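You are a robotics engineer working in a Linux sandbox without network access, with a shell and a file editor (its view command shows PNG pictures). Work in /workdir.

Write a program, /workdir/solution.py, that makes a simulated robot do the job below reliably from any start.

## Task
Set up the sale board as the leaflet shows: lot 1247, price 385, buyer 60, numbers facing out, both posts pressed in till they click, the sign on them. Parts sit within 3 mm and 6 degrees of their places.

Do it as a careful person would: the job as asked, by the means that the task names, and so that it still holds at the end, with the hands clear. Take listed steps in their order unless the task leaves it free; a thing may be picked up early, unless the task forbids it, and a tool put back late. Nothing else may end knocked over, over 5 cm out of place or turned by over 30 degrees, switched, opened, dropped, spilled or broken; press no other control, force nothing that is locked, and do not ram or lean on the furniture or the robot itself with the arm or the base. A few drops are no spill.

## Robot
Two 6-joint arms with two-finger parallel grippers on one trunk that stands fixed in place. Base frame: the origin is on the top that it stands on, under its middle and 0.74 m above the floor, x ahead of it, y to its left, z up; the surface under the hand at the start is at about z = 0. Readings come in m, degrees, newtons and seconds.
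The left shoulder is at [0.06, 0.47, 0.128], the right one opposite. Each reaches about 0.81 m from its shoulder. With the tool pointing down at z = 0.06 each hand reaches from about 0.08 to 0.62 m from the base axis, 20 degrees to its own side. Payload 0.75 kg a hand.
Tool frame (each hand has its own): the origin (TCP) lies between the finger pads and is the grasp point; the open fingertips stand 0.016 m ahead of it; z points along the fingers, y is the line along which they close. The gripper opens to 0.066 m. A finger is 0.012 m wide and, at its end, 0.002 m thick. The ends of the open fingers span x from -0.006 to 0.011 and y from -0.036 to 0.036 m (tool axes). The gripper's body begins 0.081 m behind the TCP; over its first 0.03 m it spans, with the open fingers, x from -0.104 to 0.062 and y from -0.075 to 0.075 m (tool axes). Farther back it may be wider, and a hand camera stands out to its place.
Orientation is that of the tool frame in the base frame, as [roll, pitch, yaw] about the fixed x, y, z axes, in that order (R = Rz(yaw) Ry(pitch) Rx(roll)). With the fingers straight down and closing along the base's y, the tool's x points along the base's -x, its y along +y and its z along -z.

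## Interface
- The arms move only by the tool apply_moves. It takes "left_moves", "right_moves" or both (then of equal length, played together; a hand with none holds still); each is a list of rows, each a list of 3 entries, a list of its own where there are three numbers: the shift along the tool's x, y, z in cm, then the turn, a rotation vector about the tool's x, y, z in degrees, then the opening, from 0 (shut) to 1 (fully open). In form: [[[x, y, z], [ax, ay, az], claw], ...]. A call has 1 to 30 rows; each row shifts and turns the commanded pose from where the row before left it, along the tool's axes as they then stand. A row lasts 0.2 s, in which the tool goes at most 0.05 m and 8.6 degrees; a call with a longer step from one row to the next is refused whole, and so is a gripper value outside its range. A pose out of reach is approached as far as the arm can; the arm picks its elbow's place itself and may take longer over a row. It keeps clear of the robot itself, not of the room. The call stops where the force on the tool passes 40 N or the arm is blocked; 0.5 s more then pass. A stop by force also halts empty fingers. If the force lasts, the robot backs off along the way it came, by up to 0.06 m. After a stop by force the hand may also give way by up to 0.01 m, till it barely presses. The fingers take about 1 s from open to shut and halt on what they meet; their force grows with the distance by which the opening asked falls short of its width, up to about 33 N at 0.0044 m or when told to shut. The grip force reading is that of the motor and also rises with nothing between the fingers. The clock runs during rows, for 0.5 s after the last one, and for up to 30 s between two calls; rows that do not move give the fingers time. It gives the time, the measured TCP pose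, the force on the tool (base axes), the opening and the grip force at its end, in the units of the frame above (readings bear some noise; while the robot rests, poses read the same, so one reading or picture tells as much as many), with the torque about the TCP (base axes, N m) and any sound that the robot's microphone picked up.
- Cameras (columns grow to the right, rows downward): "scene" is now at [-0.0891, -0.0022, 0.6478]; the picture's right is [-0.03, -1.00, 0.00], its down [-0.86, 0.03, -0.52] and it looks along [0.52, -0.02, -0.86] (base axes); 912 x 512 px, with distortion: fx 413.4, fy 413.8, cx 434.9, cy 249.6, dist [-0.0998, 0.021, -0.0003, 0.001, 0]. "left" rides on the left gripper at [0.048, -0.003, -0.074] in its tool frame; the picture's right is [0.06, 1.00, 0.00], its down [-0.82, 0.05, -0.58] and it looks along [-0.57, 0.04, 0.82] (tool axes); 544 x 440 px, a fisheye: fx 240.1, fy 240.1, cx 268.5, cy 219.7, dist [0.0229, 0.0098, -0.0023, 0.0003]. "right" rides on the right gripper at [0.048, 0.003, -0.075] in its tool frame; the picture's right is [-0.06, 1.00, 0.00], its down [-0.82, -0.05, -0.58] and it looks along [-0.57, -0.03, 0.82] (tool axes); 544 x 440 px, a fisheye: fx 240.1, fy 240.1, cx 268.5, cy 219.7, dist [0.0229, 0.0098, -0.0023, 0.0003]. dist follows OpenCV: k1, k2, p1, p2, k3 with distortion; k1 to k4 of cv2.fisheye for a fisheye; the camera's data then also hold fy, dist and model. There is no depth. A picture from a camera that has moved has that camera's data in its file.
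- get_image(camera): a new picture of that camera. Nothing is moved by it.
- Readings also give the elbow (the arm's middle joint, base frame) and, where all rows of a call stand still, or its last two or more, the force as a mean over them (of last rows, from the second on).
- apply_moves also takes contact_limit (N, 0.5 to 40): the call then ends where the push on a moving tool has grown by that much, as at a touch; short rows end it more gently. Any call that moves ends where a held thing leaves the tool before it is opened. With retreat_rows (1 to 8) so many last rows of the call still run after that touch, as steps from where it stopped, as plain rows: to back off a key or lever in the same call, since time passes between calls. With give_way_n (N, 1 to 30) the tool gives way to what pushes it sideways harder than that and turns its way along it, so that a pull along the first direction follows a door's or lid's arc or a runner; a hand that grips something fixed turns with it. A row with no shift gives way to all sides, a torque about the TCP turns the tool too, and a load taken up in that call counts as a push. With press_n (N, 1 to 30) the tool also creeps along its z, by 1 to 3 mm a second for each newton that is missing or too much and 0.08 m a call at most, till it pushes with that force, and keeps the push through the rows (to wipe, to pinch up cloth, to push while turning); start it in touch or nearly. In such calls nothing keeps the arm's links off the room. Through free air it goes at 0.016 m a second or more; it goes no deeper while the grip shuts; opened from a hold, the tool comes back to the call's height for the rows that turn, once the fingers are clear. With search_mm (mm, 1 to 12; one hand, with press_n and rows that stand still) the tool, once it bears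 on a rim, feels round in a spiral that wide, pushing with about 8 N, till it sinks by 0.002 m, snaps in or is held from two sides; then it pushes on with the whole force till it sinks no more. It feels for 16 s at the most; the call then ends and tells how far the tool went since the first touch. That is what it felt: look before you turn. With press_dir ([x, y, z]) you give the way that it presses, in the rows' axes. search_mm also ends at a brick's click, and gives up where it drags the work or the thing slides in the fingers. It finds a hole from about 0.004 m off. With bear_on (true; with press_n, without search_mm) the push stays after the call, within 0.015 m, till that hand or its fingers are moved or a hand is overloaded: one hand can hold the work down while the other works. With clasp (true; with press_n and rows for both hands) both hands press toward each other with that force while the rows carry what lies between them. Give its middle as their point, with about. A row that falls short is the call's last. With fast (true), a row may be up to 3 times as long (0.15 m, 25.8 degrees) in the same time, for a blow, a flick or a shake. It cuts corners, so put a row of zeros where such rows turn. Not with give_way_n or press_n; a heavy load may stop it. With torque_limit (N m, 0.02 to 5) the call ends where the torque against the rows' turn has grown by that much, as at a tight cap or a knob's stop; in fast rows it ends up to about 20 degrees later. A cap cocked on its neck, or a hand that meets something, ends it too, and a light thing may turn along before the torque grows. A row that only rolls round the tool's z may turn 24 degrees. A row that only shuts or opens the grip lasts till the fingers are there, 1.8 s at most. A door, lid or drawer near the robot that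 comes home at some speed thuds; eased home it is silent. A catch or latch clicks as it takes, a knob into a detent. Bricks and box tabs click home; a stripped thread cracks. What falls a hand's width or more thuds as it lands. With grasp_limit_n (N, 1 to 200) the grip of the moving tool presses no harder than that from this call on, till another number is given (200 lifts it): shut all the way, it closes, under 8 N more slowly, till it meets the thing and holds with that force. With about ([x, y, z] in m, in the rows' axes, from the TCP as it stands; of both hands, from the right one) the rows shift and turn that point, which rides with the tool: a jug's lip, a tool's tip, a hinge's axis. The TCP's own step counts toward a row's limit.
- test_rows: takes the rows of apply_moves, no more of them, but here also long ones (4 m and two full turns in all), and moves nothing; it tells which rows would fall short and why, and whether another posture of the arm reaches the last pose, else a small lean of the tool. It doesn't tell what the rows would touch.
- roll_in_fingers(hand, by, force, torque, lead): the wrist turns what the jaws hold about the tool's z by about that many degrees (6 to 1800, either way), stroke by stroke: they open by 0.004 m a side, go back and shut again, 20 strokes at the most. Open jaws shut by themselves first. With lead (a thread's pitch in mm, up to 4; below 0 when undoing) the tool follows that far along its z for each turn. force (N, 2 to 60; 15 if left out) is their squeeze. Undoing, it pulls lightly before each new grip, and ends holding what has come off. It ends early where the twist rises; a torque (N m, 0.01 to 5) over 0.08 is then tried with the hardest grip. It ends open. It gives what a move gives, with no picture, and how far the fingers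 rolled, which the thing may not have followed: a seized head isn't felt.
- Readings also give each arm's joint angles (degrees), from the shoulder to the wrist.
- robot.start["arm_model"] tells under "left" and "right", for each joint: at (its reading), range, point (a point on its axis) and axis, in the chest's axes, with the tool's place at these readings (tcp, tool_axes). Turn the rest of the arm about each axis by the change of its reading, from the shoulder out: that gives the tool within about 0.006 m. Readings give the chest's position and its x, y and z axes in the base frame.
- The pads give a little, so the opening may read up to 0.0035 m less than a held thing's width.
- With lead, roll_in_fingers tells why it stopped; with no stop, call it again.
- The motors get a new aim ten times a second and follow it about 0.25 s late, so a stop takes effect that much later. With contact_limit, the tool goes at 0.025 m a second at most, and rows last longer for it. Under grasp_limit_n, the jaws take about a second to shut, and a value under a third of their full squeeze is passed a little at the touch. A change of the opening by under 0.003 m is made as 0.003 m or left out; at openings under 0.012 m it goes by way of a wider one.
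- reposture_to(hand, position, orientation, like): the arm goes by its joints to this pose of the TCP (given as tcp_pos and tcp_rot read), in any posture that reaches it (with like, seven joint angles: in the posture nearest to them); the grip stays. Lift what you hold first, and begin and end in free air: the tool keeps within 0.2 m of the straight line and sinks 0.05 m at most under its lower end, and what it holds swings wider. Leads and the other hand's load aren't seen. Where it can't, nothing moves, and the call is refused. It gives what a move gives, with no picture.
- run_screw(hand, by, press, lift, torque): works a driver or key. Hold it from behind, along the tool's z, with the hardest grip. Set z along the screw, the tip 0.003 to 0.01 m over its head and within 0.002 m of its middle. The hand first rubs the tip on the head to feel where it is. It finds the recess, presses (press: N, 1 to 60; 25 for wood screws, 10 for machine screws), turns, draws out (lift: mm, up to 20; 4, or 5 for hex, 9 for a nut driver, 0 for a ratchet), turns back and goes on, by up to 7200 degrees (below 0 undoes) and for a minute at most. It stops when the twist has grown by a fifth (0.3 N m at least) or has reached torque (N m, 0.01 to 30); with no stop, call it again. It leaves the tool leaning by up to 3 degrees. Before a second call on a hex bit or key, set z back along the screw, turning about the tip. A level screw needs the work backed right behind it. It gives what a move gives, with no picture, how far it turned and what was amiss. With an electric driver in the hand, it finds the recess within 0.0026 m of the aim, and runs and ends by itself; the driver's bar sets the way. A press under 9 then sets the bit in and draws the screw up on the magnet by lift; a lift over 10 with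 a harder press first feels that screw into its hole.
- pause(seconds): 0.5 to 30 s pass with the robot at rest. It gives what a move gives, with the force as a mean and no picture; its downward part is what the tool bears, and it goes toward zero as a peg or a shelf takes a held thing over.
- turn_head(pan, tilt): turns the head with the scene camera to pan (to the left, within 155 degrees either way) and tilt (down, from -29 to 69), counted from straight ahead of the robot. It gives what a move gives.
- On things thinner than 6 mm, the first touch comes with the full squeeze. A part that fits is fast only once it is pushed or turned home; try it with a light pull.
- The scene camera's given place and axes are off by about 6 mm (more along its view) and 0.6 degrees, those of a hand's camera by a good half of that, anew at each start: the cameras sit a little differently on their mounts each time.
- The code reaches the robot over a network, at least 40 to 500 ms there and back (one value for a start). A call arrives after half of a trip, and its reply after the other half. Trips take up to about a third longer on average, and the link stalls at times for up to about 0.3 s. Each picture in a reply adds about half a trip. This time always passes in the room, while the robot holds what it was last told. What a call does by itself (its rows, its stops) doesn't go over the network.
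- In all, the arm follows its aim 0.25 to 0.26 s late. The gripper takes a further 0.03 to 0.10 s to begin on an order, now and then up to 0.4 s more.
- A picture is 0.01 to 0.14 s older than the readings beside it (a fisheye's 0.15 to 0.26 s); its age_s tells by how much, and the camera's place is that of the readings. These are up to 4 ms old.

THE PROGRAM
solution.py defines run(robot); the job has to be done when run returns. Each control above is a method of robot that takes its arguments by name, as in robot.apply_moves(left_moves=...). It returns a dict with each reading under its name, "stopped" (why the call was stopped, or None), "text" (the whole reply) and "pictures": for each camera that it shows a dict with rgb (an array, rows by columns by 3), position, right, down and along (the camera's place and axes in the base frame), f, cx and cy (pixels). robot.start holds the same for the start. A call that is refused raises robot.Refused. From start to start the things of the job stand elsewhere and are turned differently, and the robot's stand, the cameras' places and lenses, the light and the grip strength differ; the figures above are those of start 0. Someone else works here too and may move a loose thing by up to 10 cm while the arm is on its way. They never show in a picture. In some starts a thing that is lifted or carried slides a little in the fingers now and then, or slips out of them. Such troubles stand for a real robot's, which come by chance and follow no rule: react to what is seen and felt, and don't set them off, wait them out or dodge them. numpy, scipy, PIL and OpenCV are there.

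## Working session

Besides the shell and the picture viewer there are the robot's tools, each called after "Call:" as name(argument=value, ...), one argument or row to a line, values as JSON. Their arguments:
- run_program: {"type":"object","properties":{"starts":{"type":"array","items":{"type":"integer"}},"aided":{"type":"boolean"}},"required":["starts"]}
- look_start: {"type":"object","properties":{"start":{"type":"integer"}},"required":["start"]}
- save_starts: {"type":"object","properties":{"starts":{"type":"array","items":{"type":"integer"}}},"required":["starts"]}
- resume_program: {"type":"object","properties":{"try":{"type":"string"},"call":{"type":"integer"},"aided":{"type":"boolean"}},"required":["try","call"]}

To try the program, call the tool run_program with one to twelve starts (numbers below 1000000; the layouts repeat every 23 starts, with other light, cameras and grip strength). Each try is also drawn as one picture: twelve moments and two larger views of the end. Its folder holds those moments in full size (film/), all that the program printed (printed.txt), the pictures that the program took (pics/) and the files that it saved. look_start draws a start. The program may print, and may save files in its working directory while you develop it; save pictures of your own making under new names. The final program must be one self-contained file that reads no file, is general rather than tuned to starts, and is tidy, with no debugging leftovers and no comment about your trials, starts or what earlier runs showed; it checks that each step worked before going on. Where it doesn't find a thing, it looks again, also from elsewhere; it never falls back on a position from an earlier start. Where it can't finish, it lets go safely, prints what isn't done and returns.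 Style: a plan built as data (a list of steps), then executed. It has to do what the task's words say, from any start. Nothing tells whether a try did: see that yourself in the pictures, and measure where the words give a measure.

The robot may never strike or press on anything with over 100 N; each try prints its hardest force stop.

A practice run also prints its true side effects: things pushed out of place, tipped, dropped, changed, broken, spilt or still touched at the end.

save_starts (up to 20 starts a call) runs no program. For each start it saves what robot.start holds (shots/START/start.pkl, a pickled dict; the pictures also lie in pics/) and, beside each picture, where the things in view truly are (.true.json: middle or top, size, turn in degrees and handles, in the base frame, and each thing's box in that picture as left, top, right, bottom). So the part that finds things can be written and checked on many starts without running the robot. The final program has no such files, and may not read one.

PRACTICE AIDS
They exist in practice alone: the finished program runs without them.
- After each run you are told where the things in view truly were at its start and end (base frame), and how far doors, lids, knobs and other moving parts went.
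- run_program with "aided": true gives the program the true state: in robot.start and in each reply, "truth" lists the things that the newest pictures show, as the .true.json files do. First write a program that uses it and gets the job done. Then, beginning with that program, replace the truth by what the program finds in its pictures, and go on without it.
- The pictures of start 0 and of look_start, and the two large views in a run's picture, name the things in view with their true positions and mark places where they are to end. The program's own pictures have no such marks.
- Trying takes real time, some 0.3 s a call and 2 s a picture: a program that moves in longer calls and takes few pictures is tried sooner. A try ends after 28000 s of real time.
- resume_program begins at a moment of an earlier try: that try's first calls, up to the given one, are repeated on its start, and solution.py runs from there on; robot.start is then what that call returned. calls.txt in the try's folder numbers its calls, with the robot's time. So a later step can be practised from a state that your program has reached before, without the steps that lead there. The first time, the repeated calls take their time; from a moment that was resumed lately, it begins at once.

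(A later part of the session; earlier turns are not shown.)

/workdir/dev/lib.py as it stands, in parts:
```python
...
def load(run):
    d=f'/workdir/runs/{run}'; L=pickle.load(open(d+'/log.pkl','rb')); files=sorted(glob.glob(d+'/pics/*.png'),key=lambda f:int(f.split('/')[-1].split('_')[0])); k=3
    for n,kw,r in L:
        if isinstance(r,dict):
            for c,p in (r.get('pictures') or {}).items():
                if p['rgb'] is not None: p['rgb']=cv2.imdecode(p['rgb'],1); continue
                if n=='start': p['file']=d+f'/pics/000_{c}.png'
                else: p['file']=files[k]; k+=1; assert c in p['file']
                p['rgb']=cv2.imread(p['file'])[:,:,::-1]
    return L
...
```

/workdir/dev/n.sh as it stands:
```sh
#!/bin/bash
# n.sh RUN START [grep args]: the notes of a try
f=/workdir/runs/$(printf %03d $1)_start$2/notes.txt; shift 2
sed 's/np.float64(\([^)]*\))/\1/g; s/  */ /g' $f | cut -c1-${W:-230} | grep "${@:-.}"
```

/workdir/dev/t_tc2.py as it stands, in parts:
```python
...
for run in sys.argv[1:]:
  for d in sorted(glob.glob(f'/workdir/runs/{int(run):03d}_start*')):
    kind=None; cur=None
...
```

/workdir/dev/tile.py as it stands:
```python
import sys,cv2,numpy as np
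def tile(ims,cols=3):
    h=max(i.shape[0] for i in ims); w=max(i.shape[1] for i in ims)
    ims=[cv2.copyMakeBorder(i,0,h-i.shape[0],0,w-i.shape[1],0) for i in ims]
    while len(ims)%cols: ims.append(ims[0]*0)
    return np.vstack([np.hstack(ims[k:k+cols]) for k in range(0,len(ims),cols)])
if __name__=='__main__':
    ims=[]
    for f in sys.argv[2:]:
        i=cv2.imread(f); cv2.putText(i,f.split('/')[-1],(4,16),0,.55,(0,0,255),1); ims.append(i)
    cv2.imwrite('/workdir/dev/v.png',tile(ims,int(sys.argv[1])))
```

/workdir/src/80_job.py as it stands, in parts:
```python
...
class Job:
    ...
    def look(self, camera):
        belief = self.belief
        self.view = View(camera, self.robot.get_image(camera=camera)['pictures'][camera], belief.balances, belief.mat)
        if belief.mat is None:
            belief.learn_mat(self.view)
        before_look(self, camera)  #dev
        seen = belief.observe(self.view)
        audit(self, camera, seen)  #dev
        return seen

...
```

```bash
cd /workdir/dev; cat > upics.py <<'EOF'
"""upics.py RUNDIR FROM TO: pictures of an unaided try between two calls"""
import sys,glob,cv2,numpy as np
from tile import tile
d='/workdir/runs/'+sys.argv[1]; a,z=map(int,sys.argv[2:4])
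calls=[l.split() for l in open(d+'/calls.txt')]; g=[c for c in calls if c[3]=='get_image']
files=sorted(glob.glob(d+'/pics/*.png'),key=lambda f:int(f.split('/')[-1].split('_')[0]))[3:]
ims=[]
for c,f in zip(g,files):
    if a<=int(c[0])<=z:
        im=cv2.imread(f); im=cv2.resize(im,(480,int(480*im.shape[0]/im.shape[1]))); im=np.pad(im,((0,390-len(im)),(0,0),(0,0)))
        cv2.putText(im,c[0]+' '+f.split('/')[-1],(4,16),0,.6,(255,0,255),2); ims.append(im); print(c[0],f)
cv2.imwrite('v.png',tile(ims,3))
EOF
python upics.py 036_start1008 153 176
```

```text
153 /workdir/runs/036_start1008/pics/181_left.png
156 /workdir/runs/036_start1008/pics/185_left.png
158 /workdir/runs/036_start1008/pics/187_left.png
161 /workdir/runs/036_start1008/pics/191_scene.png
163 /workdir/runs/036_start1008/pics/193_left.png
166 /workdir/runs/036_start1008/pics/196_left.png
170 /workdir/runs/036_start1008/pics/200_left.png
172 /workdir/runs/036_start1008/pics/203_scene.png
174 /workdir/runs/036_start1008/pics/205_left.png
176 /workdir/runs/036_start1008/pics/207_left.png
```

View /workdir/dev/v.png

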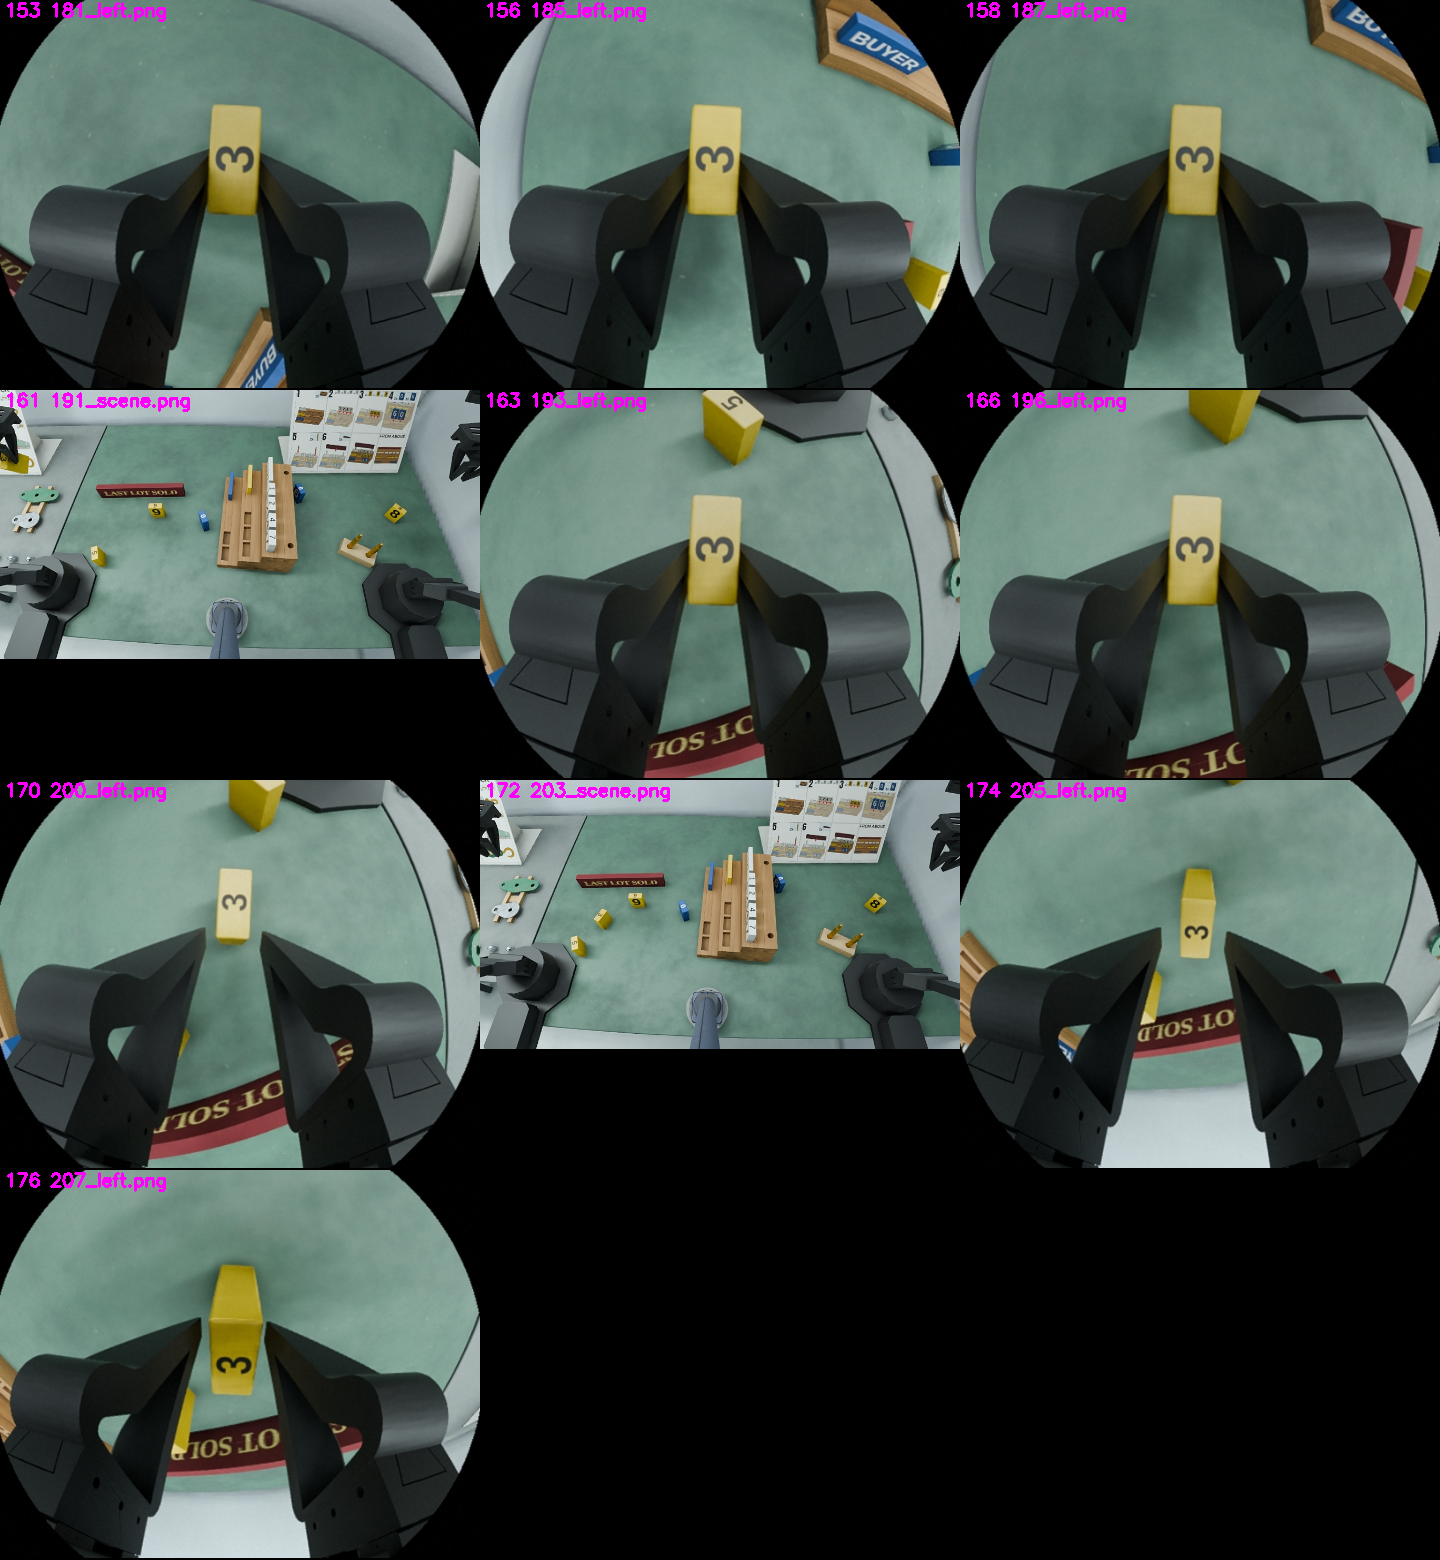

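```bash
cd /workdir; grep -h '] gap' runs/03[1257]_start*/notes.txt | awk '{print $5, int($4/2)*2}' | sort | uniq -c | sort -k2,2 -k3,3n | awk '{printf "%s stride %s gap %s; ", $1,$2,$3}'; echo; grep -H 'held up' runs/0{21,22,25,26,31,32,35,37}_start*/notes.txt | cut -c1-150; d=runs/036_start1000; awk '$2>300 && $2<470' $d/calls.txt | awk '{printf "%s:%s:%s ", $1,$2,substr($4,1,1)}'; echo; ./dev/n.sh 37 1000 -A30 -m1 '===== the 5 of' | grep -v '] home' | cut -c1-150 | head -16
```

```text
1 stride 0.015 gap 8; 1 stride 0.015 gap 10; 4 stride 0.045 gap 8; 
151:301.8:a 152:302.0:g 153:303.5:a 154:305.2:a 155:305.3:g 156:311.7:a 157:311.8:g 158:314.8:a 159:314.9:g 160:316.9:a 161:317.1:g 162:320.3:a 163:321.4:a 164:322.7:a 165:323.7:a 166:325.8:a 167:326.0:g 168:331.3:a 169:331.4:g 170:336.6:a 171:336.7:g 172:339.1:a 173:339.2:g 174:340.7:a 175:342.4:a 176:342.5:g 177:350.1:a 178:350.3:g 179:352.5:a 180:352.7:g 181:354.3:a 182:355.4:a 183:357.3:a 184:357.4:g 185:362.8:a 186:362.9:g 187:370.6:a 188:370.7:g 189:372.7:a 190:372.9:g 191:374.5:a 192:376.2:a 193:376.4:g 194:384.2:a 195:386.0:a 196:386.2:g 197:389.9:a 198:390.1:g 199:392.1:a 200:392.2:g 201:396.2:a 202:397.7:a 203:398.8:a 204:400.5:a 205:400.6:g 206:406.4:a 207:406.5:g 208:413.1:a 209:413.3:g 210:415.4:a 211:415.6:g 212:417.2:a 213:419.1:a 214:419.2:g 215:421.9:a 216:423.2:a 217:423.3:g 218:424.6:r 219:430.2:a 220:430.3:g 221:434.6:a 222:434.8:g 223:438.6:a 224:438.8:g 225:440.7:a 226:440.9:g 227:444.7:a 228:445.7:a 229:447.2:a 230:448.2:a 231:450.2:a 232:450.3:g 233:455.3:a 234:455.5:g 235:459.0:a 236:459.2:g 237:461.2:a 238:462.5:a 239:462.6:g 240:464.1:a 241:465.7:a 242:465.9:g 
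[208 t=409.7] ===== the 5 of the price
[208 t=409.7] plan 3.7 [(0, 'l', 23, 1.8), (1, 'l', 23, 1.9)]
[213 t=420.2] apply_moves {'left hand out of reach, approached as far as the arm can': "row 5 (row 5: the arm would meet the robot's body; short by 0.
[214 t=421.1] apply_moves {'left hand out of reach, approached as far as the arm can': "row 1 (row 1: the arm would meet the robot's body; short by 0.
[215 t=422.0] apply_moves {'left hand out of reach, approached as far as the arm can': "row 1 (row 1: the arm would meet the robot's body; short by 0.
[216 t=422.9] apply_moves {'left hand out of reach, approached as far as the arm can': "row 1 (row 1: the arm would meet the robot's body; short by 0.
[218 t=424.1] apply_moves {'left hand out of reach, approached as far as the arm can': "row 1 (row 1: the arm would meet the robot's body; short by 0.
[219 t=425.0] apply_moves {'left hand out of reach, approached as far as the arm can': "row 1 (row 1: the arm would meet the robot's body; short by 0.
[220 t=425.9] apply_moves {'left hand out of reach, approached as far as the arm can': "row 1 (row 1: the arm would meet the robot's body; short by 0.
[221 t=426.8] apply_moves {'left hand out of reach, approached as far as the arm can': "row 1 (row 1: the arm would meet the robot's body; short by 0.
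[223 t=428.2] shut yellow 17.0 for 18.0
[225 t=430.1] plan 1.1 [(0, 'l', 480, 1.1), (1, 'l', 480, 1.1)]
[235 t=451.5] touched 4.4 [-0.4 0. ]
[236 t=452.5] entered 7.5 [-0.2 0.1]
[237 t=453.8] lowered to -1.0 3 [-0. 0. 7.]
[240 t=456.8] put yellow [ 0.09 0.05 -0.18 0.33 -0.03 0.32] (58, 1.0)
```

```bash
cd /workdir; grep -c "robot's body" runs/0{21,22,25,26,31,32,35,37}_start*/notes.txt | grep -v ':0'; W=330 ./dev/n.sh 37 1000 -E '^\[(21[0-9]|22[0-3]) ' | cut -c1-260; cat dev/p_body.py | head -40; cat dev/t_body4.py
```

```text
runs/021_start5/notes.txt:1
runs/037_start1000/notes.txt:8
[210 t=416.2] home 0 [ 1.73 -2.43 0.59] 3.12
[212 t=418.0] home 1 [-0.71 0.51 -0.12] 0.91
[212 t=418.0] home 0 [ -6.19 6.78 -46.38] 16.69
[213 t=420.2] apply_moves {'left hand out of reach, approached as far as the arm can': "row 5 (row 5: the arm would meet the robot's body; short by 0.007 m and 0.0 degrees)"}
[214 t=421.1] apply_moves {'left hand out of reach, approached as far as the arm can': "row 1 (row 1: the arm would meet the robot's body; short by 0.007 m and 0.0 degrees)"}
[215 t=422.0] apply_moves {'left hand out of reach, approached as far as the arm can': "row 1 (row 1: the arm would meet the robot's body; short by 0.007 m and 0.0 degrees)"}
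[216 t=422.9] apply_moves {'left hand out of reach, approached as far as the arm can': "row 1 (row 1: the arm would meet the robot's body; short by 0.007 m and 0.0 degrees)"}
[217 t=422.9] home 1 [-1.51 0.9 -6.57] 2.65
[218 t=424.1] apply_moves {'left hand out of reach, approached as far as the arm can': "row 1 (row 1: the arm would meet the robot's body; short by 0.005 m and 0.0 degrees)"}
[219 t=425.0] apply_moves {'left hand out of reach, approached as far as the arm can': "row 1 (row 1: the arm would meet the robot's body; short by 0.006 m and 0.0 degrees)"}
[220 t=425.9] apply_moves {'left hand out of reach, approached as far as the arm can': "row 1 (row 1: the arm would meet the robot's body; short by 0.006 m and 0.0 degrees)"}
[221 t=426.8] apply_moves {'left hand out of reach, approached as far as the arm can': "row 1 (row 1: the arm would meet the robot's body; short by 0.006 m and 0.0 degrees)"}
[222 t=426.8] home 2 [-1.25 0.59 -5.7 ] 2.2
[223 t=428.2] shut yellow 17.0 for 18.0
def run(robot):
    import pickle
    job = Job(robot); arms, b = job.arms, job.belief
    for hand in HANDS: arms.draw_in(hand)
    out = []
    R = np.random.default_rng(1)
    for hand in HANDS:
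        n = 0
        while n < (420 if hand == 'left' else 130):
            near_pole = R.random() < .35
            if near_pole: a = R.uniform(-np.pi/2, np.pi/2); r = R.uniform(.06, .16); p = np.array([r*np.cos(a), r*np.sin(a), R.uniform(.015, .12)])
            else: a = R.uniform(-np.pi, np.pi); r = R.uniform(.10, .21); p = SHOULDER[hand]*(1,1,0) + (r*np.cos(a), r*np.sin(a), R.uniform(.015, .12))
            T = pose(p) @ turn(2, R.uniform(-np.pi, np.pi)) @ turn(1, R.uniform(-60, 60)*DEG) @ DOWN
            way = np.array([T @ shift(z=-s) for s in np.linspace(.09, 0, 4)])
            q = inverse(hand, way)
            if leeway(hand, q).min() < 0 or abs(forward(hand, q) - way).max() > 1e-4: continue
            n += 1
            mid = forward(hand, np.linspace(inverse(hand, arms.orders[hand]), inverse(hand, shift(z=.08) @ way[0]), 5)[1:])
            rows = [r for r, _ in arms.rows(hand, list(mid) + list(way))]
            try:
                reply = robot.test_rows(**{hand + '_moves': rows})
                out.append((hand, way, {k: v for k, v in reply.items() if k not in ('pictures', 'truth')}))
            except robot.Refused as e: out.append((hand, way, {'text': 'REFUSED ' + str(e)}))
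    pickle.dump(out, open('body.pkl', 'wb'))
from lib import *
from scipy.optimize import differential_evolution as de
S=pickle.load(open('/tmp/bodyS.pkl','rb')); S=[s for s in S if norm(s[1][:2,3])>.24]
T=np.array([shift(*-SHOULDER[h][:2])@T for h,T,_ in S]); bad=np.array([s[2] for s in S]); left=np.array([s[0]=='left' for s in S])
G=np.vstack([*[c*(1,s,1)+(0,s*.033,0) for s in (-1,1) for c in FINGER_PIECES],*HAND_PIECES])
P=apply(T,GRIPPER[::3]+np.outer(GRIPPER_SIDE[::3],(0,.033,0)))
def boxd(P,p): 
    d=np.stack([np.maximum(p[0]-P[...,0],P[...,0]-p[1]),abs(P[...,1])-p[2],P[...,2]-p[3]],-1); return norm(np.maximum(d,0))+np.minimum(d.max(-1),0)
def loss(d): return np.mean(1/(1+np.exp(np.clip(np.where(bad,-d,d)/.002,-30,30))))
def rep(name,f,bounds):
    r=de(lambda p:loss(f(p)),bounds,seed=1,maxiter=40,popsize=8,tol=1e-3); d=f(r.x); print(name,r.x/MM,'wrong',((d<0)!=bad).sum(),'of',len(bad),'worst missed',np.sort(d[bad])[-4:]/MM,'worst false',np.sort(d[~bad])[:4]/MM,flush=True)
def capsule(p):
    A=apply(T,np.outer(np.linspace(p[4],-.2,12),(0,0,1))); return boxd(A,p).min(1)-p[5]
def hull(p):
    A=apply(T,skin(box(p[5]/MM,p[6]/MM,-p[7]/MM,p[7]/MM,-130,p[8]/MM),.03)); return boxd(A,p).min(1)-p[4]
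Q=np.array([inverse(h,T0) for h,T0,_ in S]); F=np.array([inv(links(h,q)[1])@T0 for (h,T0,_),q in zip(S,Q)])
def pts(T,o): return apply(T,GRIPPER[::2]+np.outer(GRIPPER_SIDE[::2],(0,o/2,0)))
def segd(PU,z0): return norm(PU-np.clip(PU,(0,0,z0),(0,0,.3))).min(1)
P=pts(T,.066); PU=pts(F,.066); U=segd(PU,0.)
def octa(P,r,z,r1,z1):
    return Solids([(Shape([(np.vstack([rod(r,0,z),ring(r1,z1)]),'robot')]),np.eye(4))]).distance(P,.03).min(1)
def cone(p):
    r=norm(P[...,:2]); n=unit(np.array([p[3]-p[1],p[0]-p[2]])); return np.minimum(np.maximum(np.maximum(r-p[0],P[...,2]-p[3]),(r-p[0])*n[0]+(P[...,2]-p[1])*n[1]).min(1),U-p[4])
rep('cone',cone,[(.09,.16),(0,.08),(.04,.11),(.081,.2),(.03,.09)])
def cone2(p):
    r=norm(P[...,:2]*(1,p[5]/.1)); n=unit(np.array([p[3]-p[1],p[0]-p[2]])); return np.minimum(np.maximum(np.maximum(r-p[0],P[...,2]-p[3]),(r-p[0])*n[0]+(P[...,2]-p[1])*n[1]).min(1),U-p[4])
rep('cone2',cone2,[(.09,.16),(0,.08),(.04,.11),(.081,.2),(.03,.09),(.08,.13)])
def bx(p): return np.minimum(np.stack([P[...,0]-p[0],abs(P[...,1])-p[1],P[...,2]-p[2]]).max(0).min(1),U-p[3])
rep('box',bx,[(.07,.16),(.07,.16),(.03,.15),(.03,.09)])
```

```bash
cd /workdir && md5sum solution.py final_036.py && wc -l solution.py && python dev/lint.py; ls
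```

```text
344c033278e48a5cb9db7e89c84e4f22  solution.py
344c033278e48a5cb9db7e89c84e4f22  final_036.py
2069 solution.py
undefined []
[]
dev
final_036.py
pics
runs
shots
solution.py
src
src_018
src_022
src_025b
src_026
src_031
src_032
src_035
src_036
start0
```

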